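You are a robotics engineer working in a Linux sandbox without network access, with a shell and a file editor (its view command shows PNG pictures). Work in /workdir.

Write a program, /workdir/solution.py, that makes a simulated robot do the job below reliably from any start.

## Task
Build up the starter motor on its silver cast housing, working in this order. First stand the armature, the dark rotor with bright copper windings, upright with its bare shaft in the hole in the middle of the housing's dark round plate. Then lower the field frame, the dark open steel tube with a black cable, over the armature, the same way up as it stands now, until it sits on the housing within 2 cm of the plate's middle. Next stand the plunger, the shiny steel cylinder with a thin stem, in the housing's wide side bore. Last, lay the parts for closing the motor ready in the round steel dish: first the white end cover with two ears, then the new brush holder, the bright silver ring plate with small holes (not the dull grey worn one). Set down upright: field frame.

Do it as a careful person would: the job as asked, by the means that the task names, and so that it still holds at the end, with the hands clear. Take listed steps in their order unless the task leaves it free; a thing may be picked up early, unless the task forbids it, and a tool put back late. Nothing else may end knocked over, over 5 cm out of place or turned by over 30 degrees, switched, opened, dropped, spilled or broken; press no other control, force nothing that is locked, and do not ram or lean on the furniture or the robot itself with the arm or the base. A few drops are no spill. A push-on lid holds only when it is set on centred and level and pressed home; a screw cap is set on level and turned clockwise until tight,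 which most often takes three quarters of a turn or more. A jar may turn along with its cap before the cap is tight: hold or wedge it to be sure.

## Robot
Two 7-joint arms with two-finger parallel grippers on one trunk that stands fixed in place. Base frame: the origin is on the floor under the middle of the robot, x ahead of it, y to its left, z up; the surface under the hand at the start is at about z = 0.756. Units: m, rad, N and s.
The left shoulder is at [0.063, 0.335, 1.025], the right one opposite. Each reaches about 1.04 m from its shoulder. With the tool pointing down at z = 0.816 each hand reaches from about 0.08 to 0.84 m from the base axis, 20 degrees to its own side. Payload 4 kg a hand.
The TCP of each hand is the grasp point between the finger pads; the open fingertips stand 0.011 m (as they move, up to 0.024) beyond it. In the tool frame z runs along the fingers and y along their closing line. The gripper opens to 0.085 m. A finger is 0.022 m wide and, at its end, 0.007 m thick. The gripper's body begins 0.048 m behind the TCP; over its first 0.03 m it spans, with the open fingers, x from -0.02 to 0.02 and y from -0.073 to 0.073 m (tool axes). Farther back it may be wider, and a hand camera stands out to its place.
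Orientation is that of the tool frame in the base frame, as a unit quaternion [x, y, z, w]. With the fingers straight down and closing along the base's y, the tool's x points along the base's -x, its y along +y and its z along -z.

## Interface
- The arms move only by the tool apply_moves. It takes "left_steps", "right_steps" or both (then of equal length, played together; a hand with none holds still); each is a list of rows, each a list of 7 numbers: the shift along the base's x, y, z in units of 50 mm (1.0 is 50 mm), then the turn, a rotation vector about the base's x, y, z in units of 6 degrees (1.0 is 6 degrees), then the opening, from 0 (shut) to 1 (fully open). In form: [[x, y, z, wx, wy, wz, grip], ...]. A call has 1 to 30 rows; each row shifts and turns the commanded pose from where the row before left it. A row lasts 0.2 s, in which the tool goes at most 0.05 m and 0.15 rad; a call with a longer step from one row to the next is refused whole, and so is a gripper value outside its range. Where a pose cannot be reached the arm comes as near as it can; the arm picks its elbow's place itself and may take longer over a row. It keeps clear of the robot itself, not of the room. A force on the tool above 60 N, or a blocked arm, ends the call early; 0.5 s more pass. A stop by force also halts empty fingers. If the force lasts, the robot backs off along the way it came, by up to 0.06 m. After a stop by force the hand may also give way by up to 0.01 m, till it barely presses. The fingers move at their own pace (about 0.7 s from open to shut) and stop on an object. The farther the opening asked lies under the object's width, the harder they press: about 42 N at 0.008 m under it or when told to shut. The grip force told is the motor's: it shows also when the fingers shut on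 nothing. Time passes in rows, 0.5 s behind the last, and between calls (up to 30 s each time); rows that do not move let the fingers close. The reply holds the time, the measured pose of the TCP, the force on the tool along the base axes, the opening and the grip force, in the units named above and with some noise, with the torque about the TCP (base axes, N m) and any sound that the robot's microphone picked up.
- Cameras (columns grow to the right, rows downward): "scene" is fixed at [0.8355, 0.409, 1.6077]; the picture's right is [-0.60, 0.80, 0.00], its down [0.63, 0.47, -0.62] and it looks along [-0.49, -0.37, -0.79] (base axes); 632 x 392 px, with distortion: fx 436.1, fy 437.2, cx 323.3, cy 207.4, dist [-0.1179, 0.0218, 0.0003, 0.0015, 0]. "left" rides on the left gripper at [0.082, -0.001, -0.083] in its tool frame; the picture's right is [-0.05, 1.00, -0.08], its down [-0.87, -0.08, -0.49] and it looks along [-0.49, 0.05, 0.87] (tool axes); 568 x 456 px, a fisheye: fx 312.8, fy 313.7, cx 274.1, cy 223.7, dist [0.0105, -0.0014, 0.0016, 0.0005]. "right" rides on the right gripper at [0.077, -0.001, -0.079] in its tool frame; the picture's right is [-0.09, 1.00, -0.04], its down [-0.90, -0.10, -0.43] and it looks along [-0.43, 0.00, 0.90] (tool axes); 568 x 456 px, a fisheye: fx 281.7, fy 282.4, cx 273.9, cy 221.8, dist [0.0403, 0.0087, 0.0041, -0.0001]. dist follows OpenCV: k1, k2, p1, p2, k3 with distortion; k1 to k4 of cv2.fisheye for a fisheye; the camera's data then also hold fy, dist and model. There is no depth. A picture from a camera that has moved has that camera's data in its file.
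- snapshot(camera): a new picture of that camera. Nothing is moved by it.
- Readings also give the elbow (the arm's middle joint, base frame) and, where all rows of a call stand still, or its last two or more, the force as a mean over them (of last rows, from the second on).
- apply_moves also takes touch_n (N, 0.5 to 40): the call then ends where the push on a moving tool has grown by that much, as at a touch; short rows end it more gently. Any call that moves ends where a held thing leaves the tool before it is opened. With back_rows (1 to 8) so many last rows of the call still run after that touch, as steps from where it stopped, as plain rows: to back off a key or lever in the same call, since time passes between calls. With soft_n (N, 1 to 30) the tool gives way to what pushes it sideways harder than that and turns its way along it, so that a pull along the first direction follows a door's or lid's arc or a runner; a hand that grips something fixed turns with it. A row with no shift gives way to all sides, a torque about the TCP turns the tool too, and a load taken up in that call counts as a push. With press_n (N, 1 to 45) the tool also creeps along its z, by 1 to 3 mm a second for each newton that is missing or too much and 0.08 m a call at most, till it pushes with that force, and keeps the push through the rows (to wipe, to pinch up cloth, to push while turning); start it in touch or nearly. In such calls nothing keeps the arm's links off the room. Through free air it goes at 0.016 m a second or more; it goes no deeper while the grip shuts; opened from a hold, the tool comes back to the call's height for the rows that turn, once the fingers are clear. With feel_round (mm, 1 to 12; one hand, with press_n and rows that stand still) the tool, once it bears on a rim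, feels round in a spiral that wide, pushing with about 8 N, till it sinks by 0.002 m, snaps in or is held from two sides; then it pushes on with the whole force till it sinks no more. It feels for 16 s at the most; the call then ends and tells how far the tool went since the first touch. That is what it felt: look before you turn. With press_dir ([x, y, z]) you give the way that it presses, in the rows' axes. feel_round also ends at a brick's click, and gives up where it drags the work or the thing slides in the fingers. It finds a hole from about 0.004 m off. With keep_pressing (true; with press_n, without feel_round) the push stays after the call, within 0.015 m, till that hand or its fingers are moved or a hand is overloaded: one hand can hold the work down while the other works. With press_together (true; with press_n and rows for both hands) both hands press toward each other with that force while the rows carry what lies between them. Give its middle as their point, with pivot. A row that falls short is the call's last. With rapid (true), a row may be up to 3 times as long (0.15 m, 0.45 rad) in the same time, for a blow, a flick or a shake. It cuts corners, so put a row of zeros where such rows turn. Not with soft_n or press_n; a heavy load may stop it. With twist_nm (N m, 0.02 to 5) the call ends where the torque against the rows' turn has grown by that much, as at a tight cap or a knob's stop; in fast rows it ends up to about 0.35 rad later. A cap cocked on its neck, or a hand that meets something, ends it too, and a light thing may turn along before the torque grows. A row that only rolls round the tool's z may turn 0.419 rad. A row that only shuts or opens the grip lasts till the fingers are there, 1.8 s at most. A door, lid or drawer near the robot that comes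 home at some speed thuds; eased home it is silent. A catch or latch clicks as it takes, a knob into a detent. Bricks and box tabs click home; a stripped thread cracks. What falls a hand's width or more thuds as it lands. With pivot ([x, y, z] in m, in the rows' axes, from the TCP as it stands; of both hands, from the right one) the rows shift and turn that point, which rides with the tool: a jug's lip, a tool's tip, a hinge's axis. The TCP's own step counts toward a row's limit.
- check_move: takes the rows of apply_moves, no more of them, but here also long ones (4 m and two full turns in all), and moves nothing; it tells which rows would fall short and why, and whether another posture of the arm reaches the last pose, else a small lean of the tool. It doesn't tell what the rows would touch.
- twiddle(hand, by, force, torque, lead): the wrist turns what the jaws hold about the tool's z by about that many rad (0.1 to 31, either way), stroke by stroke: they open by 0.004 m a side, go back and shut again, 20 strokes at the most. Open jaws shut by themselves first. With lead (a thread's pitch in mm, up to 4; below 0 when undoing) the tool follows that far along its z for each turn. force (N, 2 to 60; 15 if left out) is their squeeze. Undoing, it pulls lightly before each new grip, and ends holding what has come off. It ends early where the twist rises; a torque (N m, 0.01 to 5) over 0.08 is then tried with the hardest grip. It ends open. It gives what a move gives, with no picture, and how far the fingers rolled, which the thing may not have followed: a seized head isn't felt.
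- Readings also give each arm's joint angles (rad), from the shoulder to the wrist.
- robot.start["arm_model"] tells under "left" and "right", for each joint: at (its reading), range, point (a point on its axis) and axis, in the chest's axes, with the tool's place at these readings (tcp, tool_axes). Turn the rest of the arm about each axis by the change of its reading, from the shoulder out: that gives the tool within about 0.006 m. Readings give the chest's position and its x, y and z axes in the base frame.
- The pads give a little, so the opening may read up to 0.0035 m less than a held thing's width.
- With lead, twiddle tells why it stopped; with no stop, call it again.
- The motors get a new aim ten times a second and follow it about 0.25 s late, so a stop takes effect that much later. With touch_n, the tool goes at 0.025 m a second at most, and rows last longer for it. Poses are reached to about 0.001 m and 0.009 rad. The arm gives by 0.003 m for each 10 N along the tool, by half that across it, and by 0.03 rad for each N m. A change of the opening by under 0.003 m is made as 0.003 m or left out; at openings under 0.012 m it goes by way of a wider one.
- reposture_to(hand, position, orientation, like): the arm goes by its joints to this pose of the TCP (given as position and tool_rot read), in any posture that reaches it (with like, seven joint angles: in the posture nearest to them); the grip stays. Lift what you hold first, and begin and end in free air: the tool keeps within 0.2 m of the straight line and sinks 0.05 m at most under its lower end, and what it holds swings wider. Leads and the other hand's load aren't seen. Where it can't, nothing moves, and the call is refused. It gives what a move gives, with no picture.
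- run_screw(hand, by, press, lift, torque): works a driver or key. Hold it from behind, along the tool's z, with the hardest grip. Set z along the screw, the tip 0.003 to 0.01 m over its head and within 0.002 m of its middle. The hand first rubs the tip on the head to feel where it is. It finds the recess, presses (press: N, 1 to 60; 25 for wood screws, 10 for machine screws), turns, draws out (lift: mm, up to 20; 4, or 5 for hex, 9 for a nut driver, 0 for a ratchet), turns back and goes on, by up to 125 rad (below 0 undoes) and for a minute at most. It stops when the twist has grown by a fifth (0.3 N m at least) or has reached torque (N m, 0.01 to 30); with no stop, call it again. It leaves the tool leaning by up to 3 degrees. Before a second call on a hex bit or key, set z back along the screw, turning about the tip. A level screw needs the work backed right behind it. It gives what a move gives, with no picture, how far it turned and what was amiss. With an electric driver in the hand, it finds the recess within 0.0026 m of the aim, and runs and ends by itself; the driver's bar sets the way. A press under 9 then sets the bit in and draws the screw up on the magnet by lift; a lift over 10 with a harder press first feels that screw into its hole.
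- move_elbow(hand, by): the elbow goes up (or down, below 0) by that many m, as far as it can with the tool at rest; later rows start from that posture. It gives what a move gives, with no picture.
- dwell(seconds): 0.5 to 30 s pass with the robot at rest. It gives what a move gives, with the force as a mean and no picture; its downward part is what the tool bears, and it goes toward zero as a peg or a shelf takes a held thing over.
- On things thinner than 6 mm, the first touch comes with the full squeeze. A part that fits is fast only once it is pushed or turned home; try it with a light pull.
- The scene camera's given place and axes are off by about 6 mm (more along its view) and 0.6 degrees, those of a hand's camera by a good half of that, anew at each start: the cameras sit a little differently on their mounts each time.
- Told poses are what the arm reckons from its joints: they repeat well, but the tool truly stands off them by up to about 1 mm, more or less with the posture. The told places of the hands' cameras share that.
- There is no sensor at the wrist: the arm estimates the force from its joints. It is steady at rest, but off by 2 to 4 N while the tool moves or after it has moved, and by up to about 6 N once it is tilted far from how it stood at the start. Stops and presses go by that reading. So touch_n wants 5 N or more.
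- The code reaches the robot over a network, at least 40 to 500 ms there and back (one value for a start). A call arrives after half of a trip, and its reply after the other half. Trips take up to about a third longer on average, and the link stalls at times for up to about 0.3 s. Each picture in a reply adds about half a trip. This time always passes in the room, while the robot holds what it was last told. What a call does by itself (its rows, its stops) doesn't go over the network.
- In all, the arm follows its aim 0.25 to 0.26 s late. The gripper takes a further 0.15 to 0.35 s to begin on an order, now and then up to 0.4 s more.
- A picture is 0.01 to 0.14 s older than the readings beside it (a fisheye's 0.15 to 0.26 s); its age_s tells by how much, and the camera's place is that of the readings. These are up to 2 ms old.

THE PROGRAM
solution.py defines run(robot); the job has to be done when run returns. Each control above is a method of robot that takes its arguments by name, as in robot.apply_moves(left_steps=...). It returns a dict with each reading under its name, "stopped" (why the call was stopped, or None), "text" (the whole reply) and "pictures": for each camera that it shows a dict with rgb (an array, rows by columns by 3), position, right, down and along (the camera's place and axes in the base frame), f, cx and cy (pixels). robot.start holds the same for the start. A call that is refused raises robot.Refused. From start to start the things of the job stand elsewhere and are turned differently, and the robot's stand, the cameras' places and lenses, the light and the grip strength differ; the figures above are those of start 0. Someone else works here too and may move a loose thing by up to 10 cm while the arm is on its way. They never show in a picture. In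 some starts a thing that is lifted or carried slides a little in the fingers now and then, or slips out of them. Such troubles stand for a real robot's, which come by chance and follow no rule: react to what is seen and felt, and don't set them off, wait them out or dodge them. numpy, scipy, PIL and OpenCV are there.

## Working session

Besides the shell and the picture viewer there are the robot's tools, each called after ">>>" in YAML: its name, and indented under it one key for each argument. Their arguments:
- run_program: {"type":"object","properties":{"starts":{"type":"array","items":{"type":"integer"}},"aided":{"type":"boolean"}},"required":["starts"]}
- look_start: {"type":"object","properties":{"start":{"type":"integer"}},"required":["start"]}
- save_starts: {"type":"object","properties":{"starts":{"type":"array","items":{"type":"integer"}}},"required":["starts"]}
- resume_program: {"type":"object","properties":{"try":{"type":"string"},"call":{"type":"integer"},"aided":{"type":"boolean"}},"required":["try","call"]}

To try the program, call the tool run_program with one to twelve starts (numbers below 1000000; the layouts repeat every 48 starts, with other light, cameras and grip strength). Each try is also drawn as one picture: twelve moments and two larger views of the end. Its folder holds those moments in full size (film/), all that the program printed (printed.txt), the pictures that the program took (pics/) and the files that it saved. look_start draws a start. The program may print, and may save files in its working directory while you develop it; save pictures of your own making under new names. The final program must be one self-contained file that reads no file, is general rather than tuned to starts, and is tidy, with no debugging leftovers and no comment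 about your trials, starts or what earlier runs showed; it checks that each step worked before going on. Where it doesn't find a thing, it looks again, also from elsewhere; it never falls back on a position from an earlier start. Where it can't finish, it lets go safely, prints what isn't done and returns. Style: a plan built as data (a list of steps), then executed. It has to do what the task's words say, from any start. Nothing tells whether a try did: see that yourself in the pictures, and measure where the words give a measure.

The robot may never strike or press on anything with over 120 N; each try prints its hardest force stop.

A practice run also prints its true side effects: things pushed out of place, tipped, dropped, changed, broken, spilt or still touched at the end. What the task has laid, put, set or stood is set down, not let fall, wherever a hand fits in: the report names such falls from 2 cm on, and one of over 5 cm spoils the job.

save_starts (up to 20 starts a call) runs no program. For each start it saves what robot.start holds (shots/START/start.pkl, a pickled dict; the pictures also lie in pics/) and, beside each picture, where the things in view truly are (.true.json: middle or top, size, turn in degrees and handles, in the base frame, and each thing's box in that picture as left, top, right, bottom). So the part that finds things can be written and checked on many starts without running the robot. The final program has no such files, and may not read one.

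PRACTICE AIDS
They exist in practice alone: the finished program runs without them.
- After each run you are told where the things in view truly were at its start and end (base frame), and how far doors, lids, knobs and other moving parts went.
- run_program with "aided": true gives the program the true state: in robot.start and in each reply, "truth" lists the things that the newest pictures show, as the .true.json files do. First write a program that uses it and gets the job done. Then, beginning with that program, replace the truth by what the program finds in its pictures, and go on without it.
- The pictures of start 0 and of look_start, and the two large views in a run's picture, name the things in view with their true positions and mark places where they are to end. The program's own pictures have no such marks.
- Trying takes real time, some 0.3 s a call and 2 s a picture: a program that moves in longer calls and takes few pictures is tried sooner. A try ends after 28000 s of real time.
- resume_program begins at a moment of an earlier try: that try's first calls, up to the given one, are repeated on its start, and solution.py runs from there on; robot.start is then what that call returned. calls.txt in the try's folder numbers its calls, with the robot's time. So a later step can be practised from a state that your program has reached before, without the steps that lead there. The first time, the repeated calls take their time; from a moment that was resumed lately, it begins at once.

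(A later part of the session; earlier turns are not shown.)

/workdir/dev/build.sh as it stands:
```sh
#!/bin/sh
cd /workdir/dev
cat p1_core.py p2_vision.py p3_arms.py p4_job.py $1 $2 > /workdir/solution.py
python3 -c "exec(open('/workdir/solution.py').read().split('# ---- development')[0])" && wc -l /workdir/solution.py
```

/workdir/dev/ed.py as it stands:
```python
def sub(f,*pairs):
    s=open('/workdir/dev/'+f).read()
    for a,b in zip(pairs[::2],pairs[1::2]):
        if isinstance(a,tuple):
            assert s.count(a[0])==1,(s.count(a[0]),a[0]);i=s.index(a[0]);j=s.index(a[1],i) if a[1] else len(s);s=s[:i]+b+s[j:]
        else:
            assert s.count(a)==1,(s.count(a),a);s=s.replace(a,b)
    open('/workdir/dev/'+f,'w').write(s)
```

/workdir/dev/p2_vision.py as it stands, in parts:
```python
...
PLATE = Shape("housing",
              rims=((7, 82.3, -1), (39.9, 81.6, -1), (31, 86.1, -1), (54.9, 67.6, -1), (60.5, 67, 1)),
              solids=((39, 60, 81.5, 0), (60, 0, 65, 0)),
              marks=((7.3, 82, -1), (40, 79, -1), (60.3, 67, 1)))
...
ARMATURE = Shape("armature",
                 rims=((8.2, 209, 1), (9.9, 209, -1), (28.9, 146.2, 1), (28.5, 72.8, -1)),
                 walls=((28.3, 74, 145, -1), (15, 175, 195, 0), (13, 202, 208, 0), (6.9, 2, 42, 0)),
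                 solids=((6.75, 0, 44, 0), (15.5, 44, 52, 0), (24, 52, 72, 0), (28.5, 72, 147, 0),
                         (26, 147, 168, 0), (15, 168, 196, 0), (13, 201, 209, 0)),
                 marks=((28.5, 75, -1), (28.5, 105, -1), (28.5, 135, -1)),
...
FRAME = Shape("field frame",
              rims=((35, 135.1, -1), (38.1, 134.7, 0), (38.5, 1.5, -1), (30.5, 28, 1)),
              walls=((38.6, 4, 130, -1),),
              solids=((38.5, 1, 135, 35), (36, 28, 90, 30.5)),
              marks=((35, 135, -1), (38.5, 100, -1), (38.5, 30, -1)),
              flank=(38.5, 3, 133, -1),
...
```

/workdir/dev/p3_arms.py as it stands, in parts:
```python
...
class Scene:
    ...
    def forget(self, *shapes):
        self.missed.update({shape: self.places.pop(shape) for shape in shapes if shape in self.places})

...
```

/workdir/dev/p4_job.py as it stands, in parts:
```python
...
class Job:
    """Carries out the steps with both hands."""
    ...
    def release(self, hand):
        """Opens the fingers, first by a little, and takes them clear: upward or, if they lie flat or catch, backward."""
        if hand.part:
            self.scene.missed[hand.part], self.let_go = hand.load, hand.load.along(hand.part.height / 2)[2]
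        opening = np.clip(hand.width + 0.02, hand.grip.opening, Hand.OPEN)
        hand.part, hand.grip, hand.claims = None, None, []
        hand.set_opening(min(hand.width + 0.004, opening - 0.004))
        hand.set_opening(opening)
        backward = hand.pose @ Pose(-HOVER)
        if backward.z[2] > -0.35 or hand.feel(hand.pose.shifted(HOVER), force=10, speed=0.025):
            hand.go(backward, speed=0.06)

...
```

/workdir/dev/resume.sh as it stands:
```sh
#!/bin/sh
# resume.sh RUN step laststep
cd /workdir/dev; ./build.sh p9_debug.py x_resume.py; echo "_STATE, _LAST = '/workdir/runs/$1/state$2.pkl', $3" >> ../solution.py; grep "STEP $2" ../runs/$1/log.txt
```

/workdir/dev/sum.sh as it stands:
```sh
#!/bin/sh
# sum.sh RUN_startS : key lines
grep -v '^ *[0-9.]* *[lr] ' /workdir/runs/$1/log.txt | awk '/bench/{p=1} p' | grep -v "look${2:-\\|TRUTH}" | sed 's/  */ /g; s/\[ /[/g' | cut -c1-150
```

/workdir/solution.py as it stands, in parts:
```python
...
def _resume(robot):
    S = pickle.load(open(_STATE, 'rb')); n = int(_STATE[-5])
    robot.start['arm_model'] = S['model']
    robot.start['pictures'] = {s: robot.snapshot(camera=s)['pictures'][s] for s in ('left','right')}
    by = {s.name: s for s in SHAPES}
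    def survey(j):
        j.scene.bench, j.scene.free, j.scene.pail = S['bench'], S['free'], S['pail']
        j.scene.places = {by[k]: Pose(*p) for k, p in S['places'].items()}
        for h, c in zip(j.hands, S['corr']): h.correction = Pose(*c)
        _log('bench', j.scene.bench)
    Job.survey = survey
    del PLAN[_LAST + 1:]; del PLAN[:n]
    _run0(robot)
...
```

```bash
cd /workdir/dev; cat p2_vision.py
```

```text
# ---------------------------------------------------------------- the parts' shapes

@dataclass(frozen=True, eq=False)
class Shape:
    """A round part, in mm along its own axis from its foot.

    rims: circles that show as edges (radius, height, tone)
    walls: cylinders whose outline shows (radius, from, to, tone)
    solids: cylinders that make up its bulk (radius, from, to, radius of the hollow)
    marks: the circles by which the standing part is spotted (radius, height, tone)
    flank: the cylinder by which the lying part is spotted (radius, from, to, tone)
    lugs: what stands out on its own x axis (radius, height, tone, number round the part, degrees wide)
    tint: a circle whose colour tells it from its like (radius, height, weights of red, green and blue)
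    lumps: balls that cover what is not round (x, y, z, radius)
    weight: in N, where it matters to the arm
    flips: whether it can rest on its flat top
    Tone is 1 where the inside is lighter than the outside, -1 where it is darker, else 0.
    """
    name: str
    rims: tuple = ()
    walls: tuple = ()
    solids: tuple = ()
    marks: tuple = ()
    flank: tuple = ()
    lugs: tuple = ()
    tint: tuple = ()
    lumps: tuple = ()
    weight: float = 0
    flips: bool = False

    @property
    def radius(self):
        return max(solid[0] for solid in self.solids) * MM

    @property
    def height(self):
        return max(solid[2] for solid in self.solids) * MM

    @property
    def faces(self):
        """Its poses on a level surface: on its foot and, if it flips, on its top."""
        return [Pose(0 * UP)] + ([Pose(self.height * UP, attitude(0))] if self.flips else [])


PLATE = Shape("housing",
              rims=((7, 82.3, -1), (39.9, 81.6, -1), (31, 86.1, -1), (54.9, 67.6, -1), (60.5, 67, 1)),
              solids=((39, 60, 81.5, 0), (60, 0, 65, 0)),
              marks=((7.3, 82, -1), (40, 79, -1), (60.3, 67, 1)))
BORE = Shape("side bore",
             rims=((19.2, 75.2, -1), (31.5, 75.2, 1)),
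             solids=((31.5, 0, 75, 19.2),),
             marks=((19.5, 75, -1), (31.5, 75, 1)))
HOUSING = (PLATE, BORE)
BORE_FROM_PLATE = 115 * MM
ARMATURE = Shape("armature",
                 rims=((8.2, 209, 1), (9.9, 209, -1), (28.9, 146.2, 1), (28.5, 72.8, -1)),
                 walls=((28.3, 74, 145, -1), (15, 175, 195, 0), (13, 202, 208, 0), (6.9, 2, 42, 0)),
                 solids=((6.75, 0, 44, 0), (15.5, 44, 52, 0), (24, 52, 72, 0), (28.5, 72, 147, 0),
                         (26, 147, 168, 0), (15, 168, 196, 0), (13, 201, 209, 0)),
                 marks=((28.5, 75, -1), (28.5, 105, -1), (28.5, 135, -1)),
                 flank=(28, 55, 145, -1),
                 tint=(5, 180, 0.6, -0.3, -0.3),
                 weight=11)
SHAFT = Shape("armature's shaft",
              walls=((6.8, 1, 7, 0), (6.8, 8, 14, 0), (6.8, 15, 24, 0), (6.8, 25, 42, 0)),
              solids=ARMATURE.solids)
FRAME = Shape("field frame",
              rims=((35, 135.1, -1), (38.1, 134.7, 0), (38.5, 1.5, -1), (30.5, 28, 1)),
              walls=((38.6, 4, 130, -1),),
              solids=((38.5, 1, 135, 35), (36, 28, 90, 30.5)),
              marks=((35, 135, -1), (38.5, 100, -1), (38.5, 30, -1)),
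              flank=(38.5, 3, 133, -1),
              lugs=(52, 120, -1, 1, 9),
              lumps=((42, 0, 120, 10), (50, 0, 120, 13), (55, -8, 100, 8), (56, -14, 75, 8), (59, -18, 50, 8),
                     (68, -21, 23, 8), (88, -23, 9, 8), (108, -24, 5, 8), (125, -25, 5, 8)),
              weight=16.5)
PLUNGER = Shape("plunger",
                rims=((11.3, 35, 0), (11.3, 76, 0)),
                walls=((11.3, 37, 74, 0), (2.5, 1, 18, 0), (5.8, 21, 33, -1), (3.6, 78, 89, 0), (8, 91, 99, 0)),
                solids=((2.5, 0, 35, 0), (11.3, 35, 76, 0), (3, 76, 100, 0)),
                flank=(11.3, 37, 74, 1))
COVER = Shape("end cover",
              rims=((17.1, 37.2, 0), (41.3, 22.5, 1), (42.4, 0.3, 1), (37.9, 0, -1)),
              walls=((42, 2, 20, 1),),
              solids=((41.5, 0, 22.5, 0), (17.5, 22, 37.5, 0)),
              marks=((41.5, 22, 1), (42, 8, 1)),
              lugs=(50, 16, 1, 2, 21),
              lumps=((48, 0, 15, 7), (-48, 0, 15, 7)),
              flips=True)
HOLDER = Shape("brush holder",
               rims=((37.6, 18.5, 0), (18.3, 18.5, 0)),
               solids=((37.5, 16.5, 18.5, 18.3), (31, 0, 16.5, 21)),
               marks=((37.5, 18.5, 1), (18.2, 18.5, -1)),
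               lugs=(27, 0, 1, 4, 21),
               tint=(28, 18.5, 0.3, 0.3, 0.3),
               flips=True)
DISH = Shape("dish",
             rims=((74.8, 41.8, 0), (64, 13.5, 0)),
             solids=((64, 0, 13.5, 0), (75, 25, 41.8, 70)),
             marks=((74, 41.5, 0), (64, 13.5, 0)))
TIN = Shape("grease tin",
            rims=((54.5, 89, 1), (49, 89, -1)),
            walls=((51.5, 5, 80, -1),),
            solids=((52.5, 0, 89, 0),),
            marks=((54, 88, 1), (49, 88, -1), (53, 40, -1), (53, 15, -1)))
SHAPES = (PLATE, BORE, FRAME, ARMATURE, COVER, HOLDER, DISH, TIN, PLUNGER)


# ---------------------------------------------------------------- finding the parts

STANDING = (0.02, 0.02, 1e-5, 1e-5, 1e-5, 1e-5)
SIDEWAYS = (1e-5, 0.005, 1e-5, 1e-5, 1e-5, 1e-5)
LYING = (0.02, 0.02, 1e-5, 1e-5, 1e-5, 0.3)
LEVEL = (0.02, 0.02, 0.02, 1e-5, 1e-5, 1e-5)
LOOSE = (0.005, 0.005, 0.002, 0.08, 0.08, 0.02)
PINCHED = (0.005, 0.0015, 0.005, 0.002, 0.05, 0.002)
SURE, LIKELY, FAINT = 0.55, 0.44, 0.3


def hidden(shape, pose, points, eye):
    """Which points the part at this pose hides from the eye."""
    inward = pose.inverse()
    start = inward(points) / MM
    way = inward(eye) / MM - start
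    radius, low, high, hollow = (np.array(shape.solids) + [-0.7, 0.7, -0.7, 0.7]).T[:, :, None]
    crossings = np.sort([(low - start[:, 2]) / way[:, 2], (high - start[:, 2]) / way[:, 2]], 0).clip(0, 1)
    nearest = np.clip(-np.sum(start[:, :2] * way[:, :2], 1) / np.sum(way[:, :2] ** 2, 1), *crossings)
    off_axis = np.linalg.norm(start[:, :2] + np.array([*crossings, nearest])[..., None] * way[:, :2], axis=-1)
    return np.any((crossings[1] > crossings[0]) & (off_axis.min(0) < radius) & (off_axis.max(0) > hollow), 0)


def distances(shape, pose, points):
    """How far the points are from the bulk of the part at this pose."""
    x, y, z = pose.inverse()(points).T
    radius, low, high, hollow = np.array(shape.solids).T[:, :, None] * MM
    return np.hypot(np.hypot(x, y) - np.hypot(x, y).clip(hollow, radius), z - z.clip(low, high)).min(0)


def overlaps(shape, pose, others):
    """Whether the part at this pose would be inside one of the other things."""
    radius, low, high, hollow = max(shape.solids)
    ring = (radius + hollow) / 2 * heading(np.arange(0, 360, 40))
    cores = [pose((ring + (low + share * (high - low)) * UP) * MM) for share in (0.3, 0.5)]
    return any(np.median(distances(*thing, core)) == 0 for thing in others for core in cores)


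def outline(shape, pose, eye):
    """Points on the part's edges as the eye sees them, with each edge's run, outside and tone."""
    pieces = []
    for radius, height, tone in shape.rims:
        outside = heading(np.linspace(0, 360, int(12 + 1.3 * radius), endpoint=False))
        pieces.append((outside * radius + height * UP, np.cross(UP, outside), outside, tone))
    local = pose.inverse()(eye) / MM
    for radius, low, high, tone in shape.walls:
        if length(local[:2]) > 1.3 * radius:
            heights = np.linspace(low, high, int(3 + (high - low) / 3))[:, None]
            for side in (1, -1):
                outside = heading(bearing(local) + side * np.degrees(np.arccos(radius / length(local[:2]))))
                pieces.append((outside * radius + heights * UP, UP, outside, tone))
    points, run, outside, tone = np.concatenate([np.broadcast_arrays(*piece) for piece in pieces], 1)
    return pose(points * MM), run @ pose.axes.T, outside @ pose.axes.T, tone[:, 0]


def in_sight(points, view, things):
    shown = sample(view.clear, view.project(points)[None])[0] > 0.99
    for shape, pose in things:
        shown &= ~hidden(shape, pose, points, view.pose.at)
    return shown


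def edges(shape, pose, view, span, others):
    """For the outline's points in sight: the way to the edge found, its strength, and how they move."""
    points, run, outside, tone = outline(shape, pose, view.pose.at)
    shown = in_sight(points, view, [(shape, pose), *others])
    if not shown.any():
        return []
    points, run, outside, tone = (a[shown] for a in (points, run, outside, tone))
    pixel = view.project(points)
    flow = (view.project(points[:, None] + 1e-4 * np.eye(3)) - pixel[:, None]) / 1e-4
    grain = np.maximum(view.focal[0] * 0.6 * MM / np.linalg.norm(points - view.pose.at, axis=1), 1)[:, None]
    tangent = unit(np.einsum("ni,nij->nj", run, flow))
    normal = tangent[:, ::-1] * [1, -1]
    normal *= np.where(np.einsum("ni,nij,nj->n", outside, flow, normal) < 0, -1, 1)[:, None]
    steps = np.arange(-span - 1, span + 1.01, 0.5)
    line = pixel[:, None] + steps[:, None] * (grain * normal)[:, None]
    profile = np.mean([sample(view.tone, line + aside * tangent[:, None]) for aside in (-1.2, 0, 1.2)], 0)
    fall = profile[:, :-2] - profile[:, 2:]
    strength = np.where(tone[:, None] == 0, np.sqrt(np.mean(fall ** 2, 2)), tone[:, None] * fall.mean(2))
    before, here, after = strength[:, :-2], strength[:, 1:-1], strength[:, 2:]
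    peaks = np.where((here >= before) & (here >= after), here, 0)
    best = np.arange(len(points)), np.argmax(peaks * np.exp(-(steps[2:-2] / span) ** 2), 1)
    bend = np.minimum(before[best] - 2 * here[best] + after[best], -1e-6)
    offset = steps[2:-2][best[1]] + np.clip(0.25 * (before[best] - after[best]) / bend, -0.25, 0.25)
    by_shift = np.einsum("nij,nj->ni", flow, normal) / grain
    by_turn = np.cross(points - pose.along(shape.height / 2), by_shift)
    return np.column_stack([offset, peaks[best], by_shift, by_turn])


def fit(shape, pose, views, freedom, others=(), axes=np.eye(3)):
    """Draws the part's pose onto its edges; also tells what share of its outline is borne out.

    freedom holds how far it may shift along the given axes (m) and turn about them (rad).
    """
    both = block_diag(axes, axes)
    stiffness, moved, share = both / np.square(freedom) @ both.T, np.zeros(6), 0.0
    for span in (6, 4, 3, 2, 2):
        found = np.array([row for view in views for row in edges(shape, pose, view, span, others)])
        if len(found) < 20:
            return pose, 0.0
        offset, sure, slope = found[:, 0], np.clip(found[:, 1] / 0.03, 0, 1) ** 2, found[:, 2:]
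        step = np.zeros(6)
        for limit in np.array([1, 0.6, 0.4, 0.3]) * span:
            weight = sure / (1 + ((offset - slope @ step) / limit) ** 2) ** 2
            step = np.linalg.solve(slope.T * weight @ slope + stiffness, slope.T * weight @ offset - stiffness @ moved)
        middle = Pose(pose.along(shape.height / 2))
        pose, moved = middle @ small_motion(step) @ middle.inverse() @ pose, moved + step
        share = float(np.sum(sure * (np.abs(offset - slope @ step) < 1.2)) / (len(found) + 5))
    return pose, share


def on_bench(pose):
    """The freedom of a part that rests on the bench in this pose."""
    return STANDING if abs(pose.z[2]) > 0.7 else LYING


def leanings(pose, pivot, angles):
    """The pose, and the pose leant by each of the angles: to all sides or, if it lies, end over end."""
    axes = heading(np.arange(0, 360, 45)) if on_bench(pose) is STANDING else np.outer((1, -1), pose.axes[:, 1])
    return [pose] + [pose.turned(turn(axis, angle), pivot) for angle in angles for axis in axes]


def tones(points, views, things, colour=(1, 1, 1)):
    """How much of the colour the points have in each view; masked where they are out of sight."""
    return np.ma.array([sample(view.tone, view.project(points)[None])[0] @ colour for view in views],
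                       mask=[~in_sight(points, view, things) for view in views])


def tinge(shape, pose, views, others):
    """How much of its tint the part would have at this pose."""
    radius, height, *colour = shape.tint
    seen = tones(pose((radius * heading(np.arange(0, 360, 10)) + height * UP) * MM), views, others, colour)
    return np.median(seen.compressed()) if seen.count() else -np.inf


def face_cable(shape, pose, views, others):
    """The lying pose, turned end for end and about its own axis till its lumps lie on a thin dark line."""
    poses = [pose @ end @ Pose(0 * UP, turn(UP, spin))
             for end in (Pose(0 * UP), Pose(shape.height * UP, attitude(0))) for spin in range(0, 360, 6)]
    points, likeness = np.vstack([turned.balls(shape.lumps)[:, :3] for turned in poses]), 0
    for view in views:
        lines = ndimage.maximum_filter(ndimage.black_tophat(view.tone.mean(2), 11), 7).clip(0, 0.3) - 0.15
        likeness += sample(lines, view.project(points)[None])[0] * in_sight(points, view, [(shape, pose), *others])
    return poses[np.argmax(likeness.reshape(len(poses), -1).sum(1))]


def face_lugs(shape, pose, views, others):
    """The pose turned about its own axis till its x points at a lug."""
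    if shape.flank and on_bench(pose) is LYING:
        return face_cable(shape, pose, views, others)
    radius, height, tone, number, width = shape.lugs
    angles = np.arange(0, 360, 3)
    seen = tone * tones(pose((radius * heading(angles) + height * UP) * MM), views, [(shape, pose), *others])
    likeness = np.array([np.percentile(column.compressed(), 10) if column.count() > 1 else seen.data.min()
                         for column in seen.T])
    likeness = ndimage.uniform_filter1d(likeness.reshape(number, -1).mean(0), width // 3, mode="wrap")
    return Pose(pose.at, pose.axes @ turn(UP, angles[np.argmax(likeness)]))


def find_pail(views, bench):
    """The middle and the radius of the blue pail's rim: the cone that best covers what the views show blue."""
    sightings, levels = [], np.linspace(0, 1, 6)[:, None]
    for view in views:
        cells = 12 * np.argwhere(view.clear[::12, ::12])
        rays = view.rays(cells[:, ::-1]) @ view.pose.axes.T
        slope = rays[:, :2] / np.minimum(rays[:, 2:], -0.01)
        foot = view.pose.at[:2] + slope * (bench - view.pose.at[2])
        sightings.append(np.vstack([foot.T, slope.T, view.tone[tuple(cells.T)] @ [-1, 0, 1] > 0.45]))
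    x, y, slope_x, slope_y, blue = np.hstack(sightings)

    def misfit(pail):
        z, radius = 1.84 * pail[2] * levels, pail[2] * (0.73 + 0.27 * levels)
        outside = np.min(np.hypot(x + slope_x * z - pail[0], y + slope_y * z - pail[1]) - radius, 0)
        return np.mean(np.abs(np.clip(0.5 - outside / 0.008, 0, 1) - blue)) + 3 * (pail[2] - 0.13) ** 2

    return brute(misfit, np.s_[0.35:0.8:0.06, 0.5:0.9:0.06, 0.125:0.14:0.01])


class Chart:
    """What some views show on level planes over a patch of the bench."""

    CELL = 0.002

    def __init__(self, views, low, high):
        self.views = views
        self.grid = np.stack(np.mgrid[low[0]:high[0]:self.CELL, low[1]:high[1]:self.CELL], -1)

    def slopes(self, z):
        """Edges on the plane at height z, where two views show it, as complex directions: with sign, and without."""
        points = np.dstack([self.grid, np.full(self.grid.shape[:2], z)])
        signed, unsigned, seen = 0, 0, 0.3
        for view in self.views:
            pixels = view.project(points)
            slope = np.gradient(cv2.GaussianBlur(sample(view.tone.mean(2), pixels), (0, 0), 0.7))
            slope = slope[0] + 1j * slope[1]
            slope /= np.abs(slope) + 0.04
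            shown = cv2.erode(sample(view.clear, pixels), np.ones((5, 5)))
            signed, unsigned, seen = signed + shown * slope, unsigned + shown * slope ** 2, seen + shown
        return np.array([signed, unsigned]) * (seen > 2) / seen

    def match(self, slopes, offsets, outside, tone):
        """How well edges at these offsets from each cell, facing these ways, are borne out."""
        facing = outside[:, 0] + 1j * outside[:, 1]
        chart, wanted = (slopes[0], -tone * facing) if tone else (slopes[1], facing ** 2)
        cells = np.round(offsets[:, :2] / self.CELL).astype(int)
        half = np.abs(cells).max()
        kernel = np.zeros((2 * half + 1,) * 2, complex)
        np.add.at(kernel, tuple((cells + half).T), wanted / len(wanted))
        return correlate(chart, kernel, "same", "fft").real

    def peaks(self, score, count):
        cells = np.argwhere(ndimage.maximum_filter(score, 15) == score)
        return [tuple(cell) for cell in cells[np.argsort(-score[tuple(cells.T)])[:count]]]

    def standing(self, shape, level, count=4):
        """Likely poses of a part that rests on one of its faces."""
        outside, poses = heading(np.arange(0, 360, 2)), []
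        for face in shape.faces:
            score = sum(self.match(self.slopes(level + face.along(z * MM)[2]), outside * radius * MM, outside, tone)
                        for radius, z, tone in shape.marks)
            poses += [face.shifted(np.append(self.grid[cell], level)) for cell in self.peaks(score, count)]
        return poses

    def lying(self, shape, level, count=4):
        """Likely poses of a part that lies on its side, either way round, with its x downward."""
        slopes = self.slopes(level + shape.radius)
        radius, low, high, tone = shape.flank
        half, spread = (high - low) / 2 + 2, np.linspace(-1, 1, 30)[:, None]
        angles, scores = np.arange(0, 180, 7.5), []
        for way in heading(angles):
            across = np.cross(UP, way)
            sides = [(s * across * radius + spread * way * half, s * across) for s in (1, -1)]
            sides += [(s * way * half + spread * across * radius, s * way) for s in (1, -1)]
            offsets, outside = np.concatenate([np.broadcast_arrays(*side) for side in sides], 1)
            scores.append(self.match(slopes, offsets * MM, outside, tone))
        poses = []
        for cell, flip in product(self.peaks(np.max(scores, 0), count), (0, 180)):
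            axes = turn(UP, angles[np.argmax([s[cell] for s in scores])] + flip) @ turn([0, 1, 0], 90)
            middle = Pose(np.append(self.grid[cell], level + shape.radius), axes)
            poses.append(Pose(middle.along(-(low + high) / 2 * MM), axes))
        return poses

    def propped(self, shape, level):
        """Likely poses of a part that has come to rest on or against something."""
        poses = self.lying if shape.flank else self.standing
        return [leant for above in (0.014, 0.035) for pose in poses(shape, level + above, 2)
                for leant in leanings(pose, pose.along(shape.height / 2), (15, 30))]
```

```bash
cd /workdir/dev; cat > /tmp/e.py <<'EOF'
from ed import sub
sub('p4_job.py', '''"""Opens the fingers, first by a little, and takes them clear: upward or, if they lie flat or catch, backward."""''',
 '''"""Opens the fingers, first by a little, and takes them clear: up, or back if they lie flat or catch."""''')
EOF
PYTHONPATH=. python3 /tmp/e.py; awk 'length>120{print FILENAME": "FNR}' p1_core.py p2_vision.py p3_arms.py p4_job.py
./resume.sh 052_start288 1 4
cat >> ../solution.py <<'EOF'
_find=Job.find; _once=[1]
def _f(j,st):
    if _once:
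        _once.pop(); j.scene.forget(FRAME); j.scene.seats[ARMATURE]=PLATE; j.let_go=0.93
    return _find(j,st)
Job.find=_f
EOF
sed -i 's/    del PLAN\[_LAST + 1:\]/    del PLAN[_LAST + 1:]; del PLAN[:n]/' ../solution.py; tail -25 ../solution.py
```

```text
1617 /workdir/solution.py
 153.3 STEP 1 field frame call 70
    finally:
        _log('END')
        pickle.dump({'bench': _D['job'].scene.bench, 'views': [(v.side, v.pose.at, v.pose.axes, np.packbits(v.clear > .5), pl) for v, pl in _D['views']]}, open('views.pkl', 'wb'))

def _resume(robot):
    S = pickle.load(open(_STATE, 'rb')); n = int(_STATE[-5])
    robot.start['arm_model'] = S['model']
    robot.start['pictures'] = {s: robot.snapshot(camera=s)['pictures'][s] for s in ('left','right')}
    by = {s.name: s for s in SHAPES}
    def survey(j):
        j.scene.bench, j.scene.free, j.scene.pail = S['bench'], S['free'], S['pail']
        j.scene.places = {by[k]: Pose(*p) for k, p in S['places'].items()}
        for h, c in zip(j.hands, S['corr']): h.correction = Pose(*c)
        _log('bench', j.scene.bench)
    Job.survey = survey
    del PLAN[_LAST + 1:]; del PLAN[:n]
    _run0(robot)
_run0, _run = _run, _resume
_STATE, _LAST = '/workdir/runs/052_start288/state1.pkl', 4
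_find=Job.find; _once=[1]
def _f(j,st):
    if _once:
        _once.pop(); j.scene.forget(FRAME); j.scene.seats[ARMATURE]=PLATE; j.let_go=0.93
    return _find(j,st)
Job.find=_f
```

>>> resume_program:
  try: "052_start288"
  call: 89
  aided: true

```text
start 288: the program ran to its end; ended at 519 s after 172 calls; force stops 0; side effects: none; picture: runs/054_start288/film.png
truly, at the start (base frame, m): armature middle [0.485, -0.312, 0.861], turned -4.0 degrees; housing bearing bore top [0.553, -0.092, 0.796], turned -84.0 degrees; field frame middle [0.545, 0.143, 0.823], turned -160.0 degrees; field frame seat top [0.553, -0.092, 0.838], turned -84.0 degrees; solenoid plunger middle [0.431, -0.201, 0.767], turned -83.0 degrees; plunger bore top [0.498, 0.009, 0.774], turned -84.0 degrees; end cover middle [0.563, 0.299, 0.775], turned 100.0 degrees; screw dish top [0.408, 0.341, 0.77], turned -44.0 degrees; brush holder middle [0.388, 0.121, 0.765], turned -43.0 degrees; field lead middle [0.484, 0.164, 0.797]; drive housing middle [0.53, -0.048, 0.799], turned -84.0 degrees; number two carbon brush middle [0.402, 0.136, 0.764], slid to -0.0 (shut 0.0, open 0.007); number three carbon brush middle [0.373, 0.135, 0.764], slid to -0.0 (shut 0.0, open 0.007); steel parts dish middle [0.408, 0.341, 0.777], turned -44.0 degrees; number four carbon brush middle [0.374, 0.106, 0.764], slid to -0.0 (shut 0.0, open 0.007); shift lever middle [0.503, 0.0, 0.791], turned to -0.0 degrees (shut 0.0, open 25.0)
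truly, at the end (base frame, m): armature middle [0.553, -0.093, 0.901], turned 8.0 degrees; housing bearing bore top [0.553, -0.092, 0.796], turned -84.0 degrees; field frame middle [0.558, -0.088, 0.905], turned 43.0 degrees; field frame seat top [0.553, -0.092, 0.838], turned -84.0 degrees; solenoid plunger middle [0.5, 0.007, 0.825], turned -62.0 degrees; plunger bore top [0.498, 0.009, 0.774], turned -84.0 degrees; end cover middle [0.392, 0.361, 0.789], turned 39.0 degrees; screw dish top [0.401, 0.344, 0.77], turned -43.0 degrees; brush holder middle [0.416, 0.32, 0.799], turned -76.0 degrees; empty pail handle middle [0.317, 0.691, 0.912], turned to -0.0 degrees (shut 0.0, open 236.0); empty pail middle [0.394, 0.666, 0.881], turned 162.0 degrees; number three carbon brush middle [0.411, 0.337, 0.809], slid to -0.0 (shut 0.0, open 0.007); number two carbon brush middle [0.435, 0.327, 0.795], slid to -0.0 (shut 0.0, open 0.007); number four carbon brush middle [0.396, 0.314, 0.8], slid to -0.0 (shut 0.0, open 0.007); steel parts dish middle [0.401, 0.344, 0.777], turned -43.0 degrees; number one carbon brush middle [0.42, 0.303, 0.786], slid to -0.0 (shut 0.0, open 0.007)
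truly, parts that move: number two carbon brush slides from 0 (shut) to 7 (open) mm: -0 at the start, -0 to -0 on the way, -0 at the end; number three carbon brush slides from 0 (shut) to 7 (open) mm: -0 at the start, -0 to -0 on the way, -0 at the end; number four carbon brush slides from 0 (shut) to 7 (open) mm: -0 at the start, -0 to -0 on the way, -0 at the end; shift lever turns from 0 (shut) to 25 (open) degrees: -0 at the start, -0 to -0 on the way, -0 at the end; number one carbon brush slides from 0 (shut) to 7 (open) mm: -0 at the start, -0 to -0 on the way, -0 at the end; empty pail handle turns from 0 (shut) to 236 (open) degrees: -0 at the start, -0 to -0 on the way, -0 at the end
done: lower the field frame over the armature
done: stand the plunger in the side bore
lay the end cover in the dish: the dish is not where it was
done: lay the end cover in the dish
done: lay the new brush holder in the dish
```

```bash
cd /workdir/dev; ./sum.sh 054_start288 | tail -70
```

```text
 189.4 bench 0.7560698224970754
 189.4 STEP 0 field frame call 2
 189.4 SEARCH field frame
 201.6 settle grease tin False [0.55, 0.53, 0.53, 0.53, 0.53, 0.53] 0.2s
 201.6 settle field frame [558.7 199.9 794.6] z[-15. 55.3 0. ] x-165 [0.57, 0.53, 0.41, 0.4, 0.4, 0.39] 3.5s
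 201.6 settle end cover [596.9 350.6 756.1] z[-0. -0. 57.3] x93 [0.82, 0.29, 0.29, 0.28, 0.28, 0.27] 0.3s
 216.2 GRIP field frame left 76 -75 285 [538.8 273.7 796.4] z[1.1 -15.1 -55.3] x106 0.3s
 216.2 confirm field frame [0.77] [1.2 -2.4 0. ]
 246.7 confirm housing [0.82] [1.3 -1.9 0. ]
 246.7 hold [-74.1 4.2 22.1] z[55.4 -0.4 -14.7] x-86 -> [-72.8 1. 25.3] z[55.1 -0.3 -15.8] x-86 [0.66, 0.59, 0.51, 0.48, 0.46, 0.46]
 263.6 hold [-72.8 1. 25.3] z[55.1 -0.3 -15.8] x-86 -> [-73. -0.7 27.8] z[55.1 -0.3 -15.6] x-86 [0.69, 0.58, 0.57, 0.52, 0.52, 0.52]
 284.1 settle field frame [552.3 -95.1 837.5] z[-0. 0.4 57.3] x15 [0.79, 0.51, 0.48, 0.46, 0.44, 0.43] 0.5s
 284.1 ERROR field frame 0.09
 284.1 ERROR field frame 0.09
 284.1 fall -1
 284.1 STEP 1 plunger call 46
 304.8 GRIP plunger left 71 -55 0 [399.7 -205.7 784.2] z[32.6 4.5 -46.9] x-172 0.1s
 304.8 confirm plunger [0.6] [-1.6 1. 0. ]
 334.1 confirm side bore [0.65] [-0.2 0.6 0. ]
 334.1 hold [-58.4 1. 60.9] z[47. -0.1 -32.8] x0 -> [-55.5 -0.3 64.3] z[45.5 -0.1 -34.9] x0 [0.8, 0.77, 0.64, 0.57, 0.57, 0.55]
 338.8 confirm side bore [0.6] [0.1 0.1 0. ]
 338.8 hold [-55.5 -0.3 64.3] z[45.5 -0.1 -34.9] x0 -> [-56.4 1. 61.3] z[46.5 -0.1 -33.5] x0 [0.71, 0.71, 0.66, 0.64, 0.58, 0.57]
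 343.9 confirm side bore [0.6] [-0. -0.1 0. ]
 343.9 hold [-56.4 1. 61.3] z[46.5 -0.1 -33.5] x0 -> [-56.7 1. 61.5] z[46.5 -0.1 -33.4] x0 [0.72, 0.65, 0.65, 0.65, 0.64, 0.64]
 369.2 drift [-3.1 -2.3 0.1]
 381.8 drift [-0.2 -0.5 0.2]
 389.2 settle plunger [499.5 6.5 775.8] z[0.5 1. 57.3] x-62 [0.73, 0.71, 0.71, 0.54, 0.54, 0.53] 0.4s
 389.2 ERROR plunger 0.41
 389.2 ERROR plunger 0.41
 389.2 fall 0
 389.2 STEP 2 end cover call 107
 409.2 GRIP end cover left 31 0 270 [596.9 350.6 803.6] z[0. 0. -57.3] x3 0.4s
 409.2 confirm end cover [0.79] [0.2 -0.4 -0. ]
 426.8 TROUBLE the dish is not where it was [397.9 357.7 840.1] [0.36]
 426.8 SEARCH dish
 439.3 settle grease tin False [0.0, 0.0, 0.0, 0.0, 0.0, 0.0] 0.0s
 439.3 settle dish [402.4 343.1 756.1] z[0. 0. 57.3] x-0 [0.69, 0.23, 0.21, 0.19] 0.2s
 452.9 confirm dish [0.65] [-1.5 -0.4 0. ]
 452.9 hold [0.3 -0.7 48. ] z[-0. 0.1 -57.3] x-90 -> [-0.3 0.2 49.5] z[-0.2 0.1 -57.3] x-90 [0.77, 0.77, 0.5, 0.5, 0.35, 0.35]
 468.7 settle end cover [390.9 360.7 768.6] z[0.7 -0.5 57.3] x45 [0.87, 0.87, 0.87, 0.87, 0.87, 0.87] 1.7s
 468.7 ERROR end cover 0.13
 468.7 ERROR end cover 0.13
 468.7 fall 0
 468.7 STEP 3 brush holder call 148
 481.4 GRIP brush holder left 17 0 330 [388.5 119.8 775. ] z[-0. 0. -57.3] x-30 2.2s
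 481.4 confirm brush holder [0.95] [-1.5 1.3 0. ]
 498.0 confirm dish [0.77] [-0.4 0.5 -0. ]
 498.0 hold [-0.3 0.4 19.4] z[0. -0. -57.3] x-30 -> [0. 0.5 18.6] z[-0.2 0. -57.3] x-30 [0.9, 0.55, 0.5, 0.45, 0.43, 0.42]
 513.7 settle brush holder [412.6 324.6 791.8] z[14.8 -29. 47.1] x-24 [0.95, 0.95, 0.94, 0.94, 0.94, 0.94] 1.1s
 513.7 ERROR brush holder 0.11
 513.7 ERROR brush holder 0.11
 513.7 fall 0
 519.3 END
```

View /workdir/runs/054_start288/film.png

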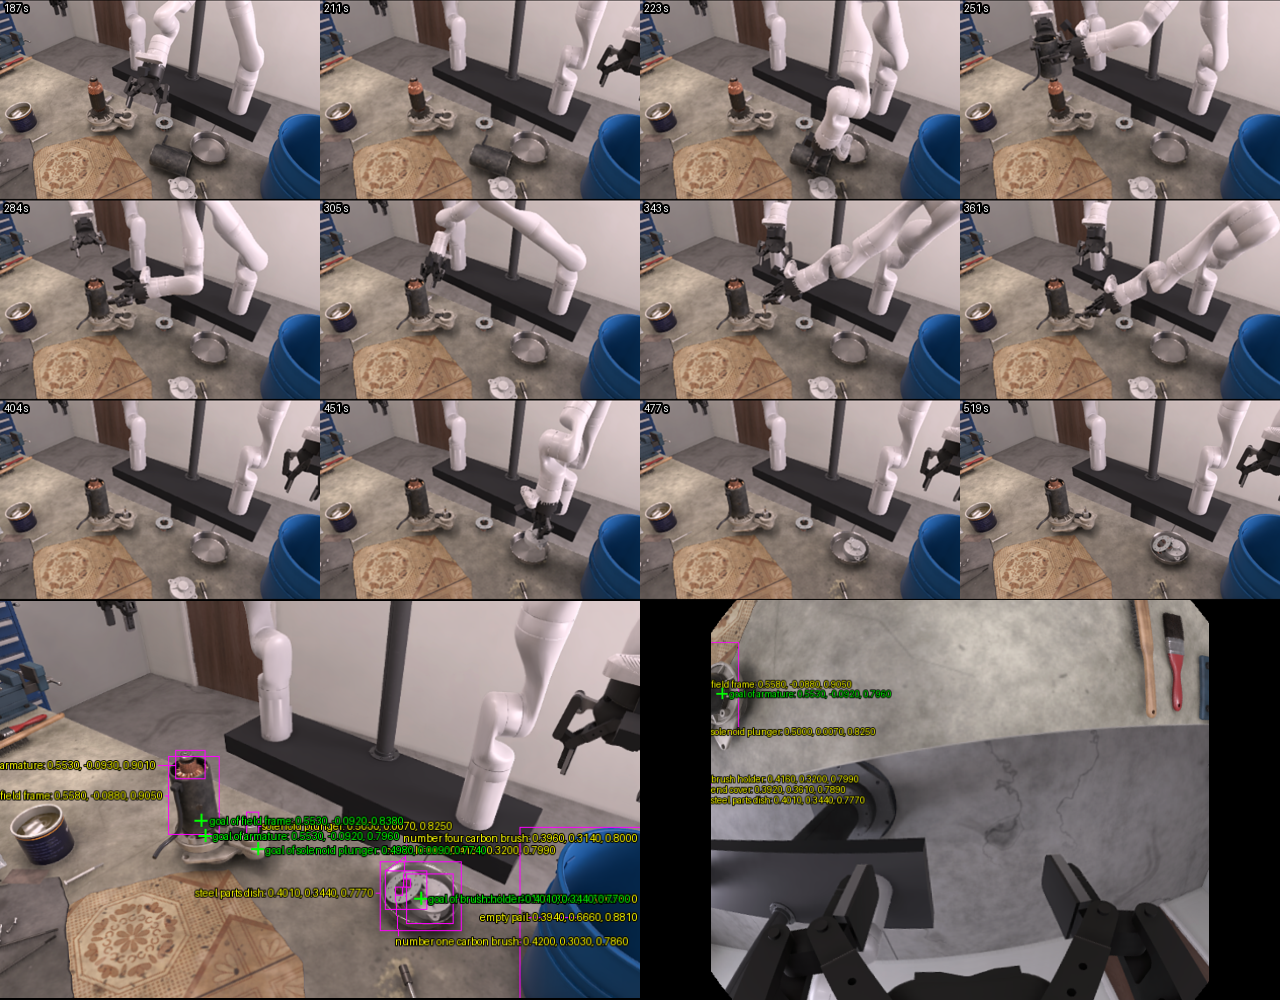

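```bash
cd /workdir/dev; ./build.sh p9_debug.py
```

```text
1602 /workdir/solution.py
```

>>> run_program:
  starts: [301,302,303,304,305,306,307,308,309,310,311,312]

```text
start 301: the program ran to its end; ended at 1583 s after 892 calls; force stops 0; side effects: none; picture: runs/055_start301/film.png
truly, at the start (base frame, m): armature middle [0.5, -0.322, 0.858], turned 13.0 degrees; housing bearing bore top [0.564, -0.147, 0.792], turned -92.0 degrees; field frame middle [0.606, 0.127, 0.82], turned 88.0 degrees; field frame seat top [0.564, -0.147, 0.834], turned -92.0 degrees; solenoid plunger middle [0.429, -0.238, 0.763], turned -91.0 degrees; end cover middle [0.649, 0.245, 0.771], turned 25.0 degrees; screw dish top [0.434, 0.195, 0.766], turned 79.0 degrees; brush holder middle [0.412, 0.051, 0.762], turned -168.0 degrees; steel parts dish middle [0.434, 0.195, 0.773], turned 79.0 degrees; number four carbon brush middle [0.408, 0.072, 0.761], slid to -0.0 (shut 0.0, open 0.007); number three carbon brush middle [0.433, 0.056, 0.761], slid to -0.0 (shut 0.0, open 0.007); number two carbon brush middle [0.416, 0.031, 0.761], slid to -0.0 (shut 0.0, open 0.007); drive housing middle [0.548, -0.1, 0.795], turned -92.0 degrees; field lead middle [0.649, 0.176, 0.793]
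truly, at the end (base frame, m): armature middle [0.702, -0.794, 0.781], turned -69.0 degrees; housing bearing bore top [0.567, -0.145, 0.792], turned -90.0 degrees; field frame middle [0.606, 0.127, 0.82], turned 88.0 degrees; field frame seat top [0.567, -0.145, 0.834], turned -90.0 degrees; solenoid plunger middle [0.429, -0.238, 0.763], turned -91.0 degrees; plunger bore top [0.523, -0.038, 0.77], turned -90.0 degrees; end cover middle [0.649, 0.245, 0.771], turned 25.0 degrees; screw dish top [0.434, 0.195, 0.766], turned 79.0 degrees; brush holder middle [0.412, 0.051, 0.762], turned -168.0 degrees; empty pail middle [0.539, 0.633, 0.869], turned 143.0 degrees
truly, parts that move: number four carbon brush slides from 0 (shut) to 7 (open) mm: -0 at the start, -0 to -0 on the way, -0 at the end; number three carbon brush slides from 0 (shut) to 7 (open) mm: -0 at the start, -0 to -0 on the way, -0 at the end; number two carbon brush slides from 0 (shut) to 7 (open) mm: -0 at the start, -0 to -0 on the way, -0 at the end; number one carbon brush slides from 0 (shut) to 7 (open) mm: -0 at the start, -0 to -0 on the way, -0 at the end; shift lever turns from 0 (shut) to 25 (open) degrees: -0 at the start, -0 to -0 on the way, -0 at the end; empty pail handle turns from 0 (shut) to 236 (open) degrees: -0 at the start, -0 to -0 on the way, -0 at the end; scrap pail handle turns from 0 (shut) to 236 (open) degrees: -0 at the start, -0 to -0 on the way, -0 at the end
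stand the armature in the hole of the housing's plate: the armature could not be brought to the housing as it was held
stand the armature in the hole of the housing's plate: the armature has slipped from the fingers
stand the armature in the hole of the housing's plate: the armature has slipped from the fingers
stand the armature in the hole of the housing's plate: the armature is nowhere to be seen
stand the armature in the hole of the housing's plate: the armature is nowhere to be seen
stand the armature in the hole of the housing's plate: the armature is nowhere to be seen
stand the armature in the hole of the housing's plate: the armature is nowhere to be seen
stand the armature in the hole of the housing's plate: the armature is nowhere to be seen
stand the armature in the hole of the housing's plate: the armature is nowhere to be seen
stand the armature in the hole of the housing's plate: the armature is nowhere to be seen
stand the armature in the hole of the housing's plate: the armature is nowhere to be seen
giving up: it did not work in 10 attempts
not done: stand the armature in the hole of the housing's plate
not done: lower the field frame over the armature
not done: stand the plunger in the side bore
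not done: lay the end cover in the dish
not done: lay the new brush holder in the dish

start 302: the program ran to its end; ended at 436 s after 205 calls; force stops 0; side effects: none; picture: runs/055_start302/film.png
truly, at the start (base frame, m): armature middle [0.581, -0.334, 0.862], turned -6.0 degrees; housing bearing bore top [0.547, -0.11, 0.797], turned -86.0 degrees; field frame middle [0.519, 0.163, 0.824], turned -107.0 degrees; field frame seat top [0.547, -0.11, 0.839], turned -86.0 degrees; solenoid plunger middle [0.421, -0.214, 0.768], turned -85.0 degrees; end cover middle [0.594, 0.282, 0.776], turned -160.0 degrees; screw dish top [0.388, 0.334, 0.771], turned 87.0 degrees; brush holder middle [0.4, 0.136, 0.766], turned -60.0 degrees; drive housing middle [0.526, -0.065, 0.8], turned -86.0 degrees; field lead middle [0.465, 0.125, 0.798]; number three carbon brush middle [0.389, 0.154, 0.765], slid to -0.0 (shut 0.0, open 0.007); number two carbon brush middle [0.418, 0.146, 0.765], slid to -0.0 (shut 0.0, open 0.007); steel parts dish middle [0.388, 0.334, 0.778], turned 87.0 degrees
truly, at the end (base frame, m): armature middle [0.547, -0.11, 0.902], turned 7.0 degrees; housing bearing bore top [0.547, -0.11, 0.797], turned -86.0 degrees; field frame middle [0.553, -0.117, 0.906], turned -51.0 degrees; field frame seat top [0.547, -0.11, 0.839], turned -86.0 degrees; solenoid plunger middle [0.497, -0.006, 0.826], turned -65.0 degrees; plunger bore top [0.497, -0.006, 0.775], turned -86.0 degrees; end cover middle [0.377, 0.352, 0.79], turned -163.0 degrees; screw dish top [0.387, 0.335, 0.771], turned 88.0 degrees; brush holder middle [0.401, 0.311, 0.797], turned -96.0 degrees; empty pail handle middle [0.376, 0.698, 0.906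], turned to -0.0 degrees (shut 0.0, open 236.0); empty pail middle [0.445, 0.664, 0.876], turned 154.0 degrees; number three carbon brush middle [0.403, 0.33, 0.805], slid to -0.0 (shut 0.0, open 0.007); number four carbon brush middle [0.382, 0.309, 0.805], slid to -0.0 (shut 0.0, open 0.007); number two carbon brush middle [0.419, 0.313, 0.787], slid to -0.0 (shut 0.0, open 0.007); steel parts dish middle [0.387, 0.335, 0.778], turned 88.0 degrees; number one carbon brush middle [0.398, 0.292, 0.787], slid to -0.0 (shut 0.0, open 0.007)
truly, parts that move: number three carbon brush slides from 0 (shut) to 7 (open) mm: -0 at the start, -0 to -0 on the way, -0 at the end; number two carbon brush slides from 0 (shut) to 7 (open) mm: -0 at the start, -0 to -0 on the way, -0 at the end; shift lever turns from 0 (shut) to 25 (open) degrees: -0 at the start, -0 to -0 on the way, -0 at the end; number four carbon brush slides from 0 (shut) to 7 (open) mm: -0 at the start, -0 to -0 on the way, -0 at the end; empty pail handle turns from 0 (shut) to 236 (open) degrees: -0 at the start, -0 to -0 on the way, -0 at the end; number one carbon brush slides from 0 (shut) to 7 (open) mm: -0 at the start, -0 to -0 on the way, -0 at the end
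done: stand the armature in the hole of the housing's plate
done: lower the field frame over the armature
done: stand the plunger in the side bore
done: lay the end cover in the dish
done: lay the new brush holder in the dish

start 303: the program ran to its end; ended at 529 s after 253 calls; force stops 0; side effects: none; picture: runs/055_start303/film.png
truly, at the start (base frame, m): armature middle [0.425, -0.419, 0.863], turned -114.0 degrees; housing bearing bore top [0.575, -0.166, 0.797], turned -91.0 degrees; field frame middle [0.562, 0.09, 0.825], turned -17.0 degrees; field frame seat top [0.575, -0.166, 0.839], turned -91.0 degrees; solenoid plunger middle [0.442, -0.26, 0.769], turned -89.0 degrees; plunger bore top [0.533, -0.058, 0.775], turned -91.0 degrees; end cover middle [0.666, 0.258, 0.776], turned -105.0 degrees; screw dish top [0.437, 0.258, 0.771], turned -180.0 degrees; brush holder middle [0.435, 0.036, 0.767], turned 128.0 degrees; drive housing middle [0.558, -0.119, 0.8], turned -91.0 degrees; shift lever middle [0.537, -0.068, 0.792], turned to -0.0 degrees (shut 0.0, open 25.0); steel parts dish middle [0.437, 0.258, 0.778], turned -180.0 degrees; number one carbon brush middle [0.422, 0.053, 0.766], slid to -0.0 (shut 0.0, open 0.007); number four carbon brush middle [0.451, 0.049, 0.766], slid to -0.0 (shut 0.0, open 0.007); field lead middle [0.599, 0.036, 0.799]
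truly, at the end (base frame, m): armature middle [0.575, -0.165, 0.903], turned -98.0 degrees; housing bearing bore top [0.575, -0.166, 0.797], turned -91.0 degrees; field frame middle [0.584, -0.167, 0.907], turned -2.0 degrees; field frame seat top [0.575, -0.166, 0.839], turned -91.0 degrees; solenoid plunger middle [0.534, -0.058, 0.826], turned -68.0 degrees; plunger bore top [0.533, -0.058, 0.775], turned -91.0 degrees; end cover middle [0.426, 0.276, 0.79], turned -136.0 degrees; screw dish top [0.436, 0.259, 0.771], turned 180.0 degrees; brush holder middle [0.449, 0.236, 0.797], turned 77.0 degrees; empty pail middle [0.528, 0.652, 0.872], turned 82.0 degrees; number one carbon brush middle [0.453, 0.255, 0.806], slid to -0.0 (shut 0.0, open 0.007); number two carbon brush middle [0.43, 0.236, 0.806], slid to -0.0 (shut 0.0, open 0.007)
truly, parts that move: shift lever turns from 0 (shut) to 25 (open) degrees: -0 at the start, -0 to -0 on the way, -0 at the end; number one carbon brush slides from 0 (shut) to 7 (open) mm: -0 at the start, -0 to -0 on the way, -0 at the end; number four carbon brush slides from 0 (shut) to 7 (open) mm: -0 at the start, -0 to -0 on the way, -0 at the end; number two carbon brush slides from 0 (shut) to 7 (open) mm: -0 at the start, -0 to -0 on the way, -0 at the end; number three carbon brush slides from 0 (shut) to 7 (open) mm: -0 at the start, -0 to -0 on the way, -0 at the end; empty pail handle turns from 0 (shut) to 236 (open) degrees: -0 at the start, -0 to -0 on the way, -0 at the end
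done: stand the armature in the hole of the housing's plate
done: lower the field frame over the armature
done: stand the plunger in the side bore
lay the end cover in the dish: the end cover has slipped from the fingers
lay the end cover in the dish: the fingers did not close on the end cover
done: lay the end cover in the dish
done: lay the new brush holder in the dish

start 304: the program ran to its end; ended at 673 s after 304 calls; force stops 0; side effects: none; picture: runs/055_start304/film.png
truly, at the start (base frame, m): armature middle [0.506, -0.58, 0.871], turned -128.0 degrees; housing bearing bore top [0.572, -0.182, 0.805], turned -97.0 degrees; field frame middle [0.606, 0.071, 0.833], turned 46.0 degrees; field frame seat top [0.572, -0.182, 0.847], turned -97.0 degrees; solenoid plunger middle [0.429, -0.261, 0.776], turned -95.0 degrees; plunger bore top [0.541, -0.07, 0.783], turned -97.0 degrees; end cover middle [0.882, 0.356, 0.784], turned 76.0 degrees; screw dish top [0.52, 0.294, 0.779], turned -118.0 degrees; brush holder middle [0.507, 0.069, 0.775], turned 171.0 degrees; number four carbon brush middle [0.51, 0.09, 0.774], slid to -0.0 (shut 0.0, open 0.007); drive housing middle [0.56, -0.133, 0.808], turned -97.0 degrees; shift lever middle [0.543, -0.081, 0.8], turned to -0.0 degrees (shut 0.0, open 25.0); field lead middle [0.67, 0.079, 0.807]; steel parts dish middle [0.52, 0.294, 0.786], turned -118.0 degrees; foil seal middle [0.746, -0.505, 0.834], its own corners [[0.738, -0.468, 0.833], [0.717, -0.53, 0.834], [0.753, -0.542, 0.834], [0.774, -0.48, 0.834]], 100% lying open
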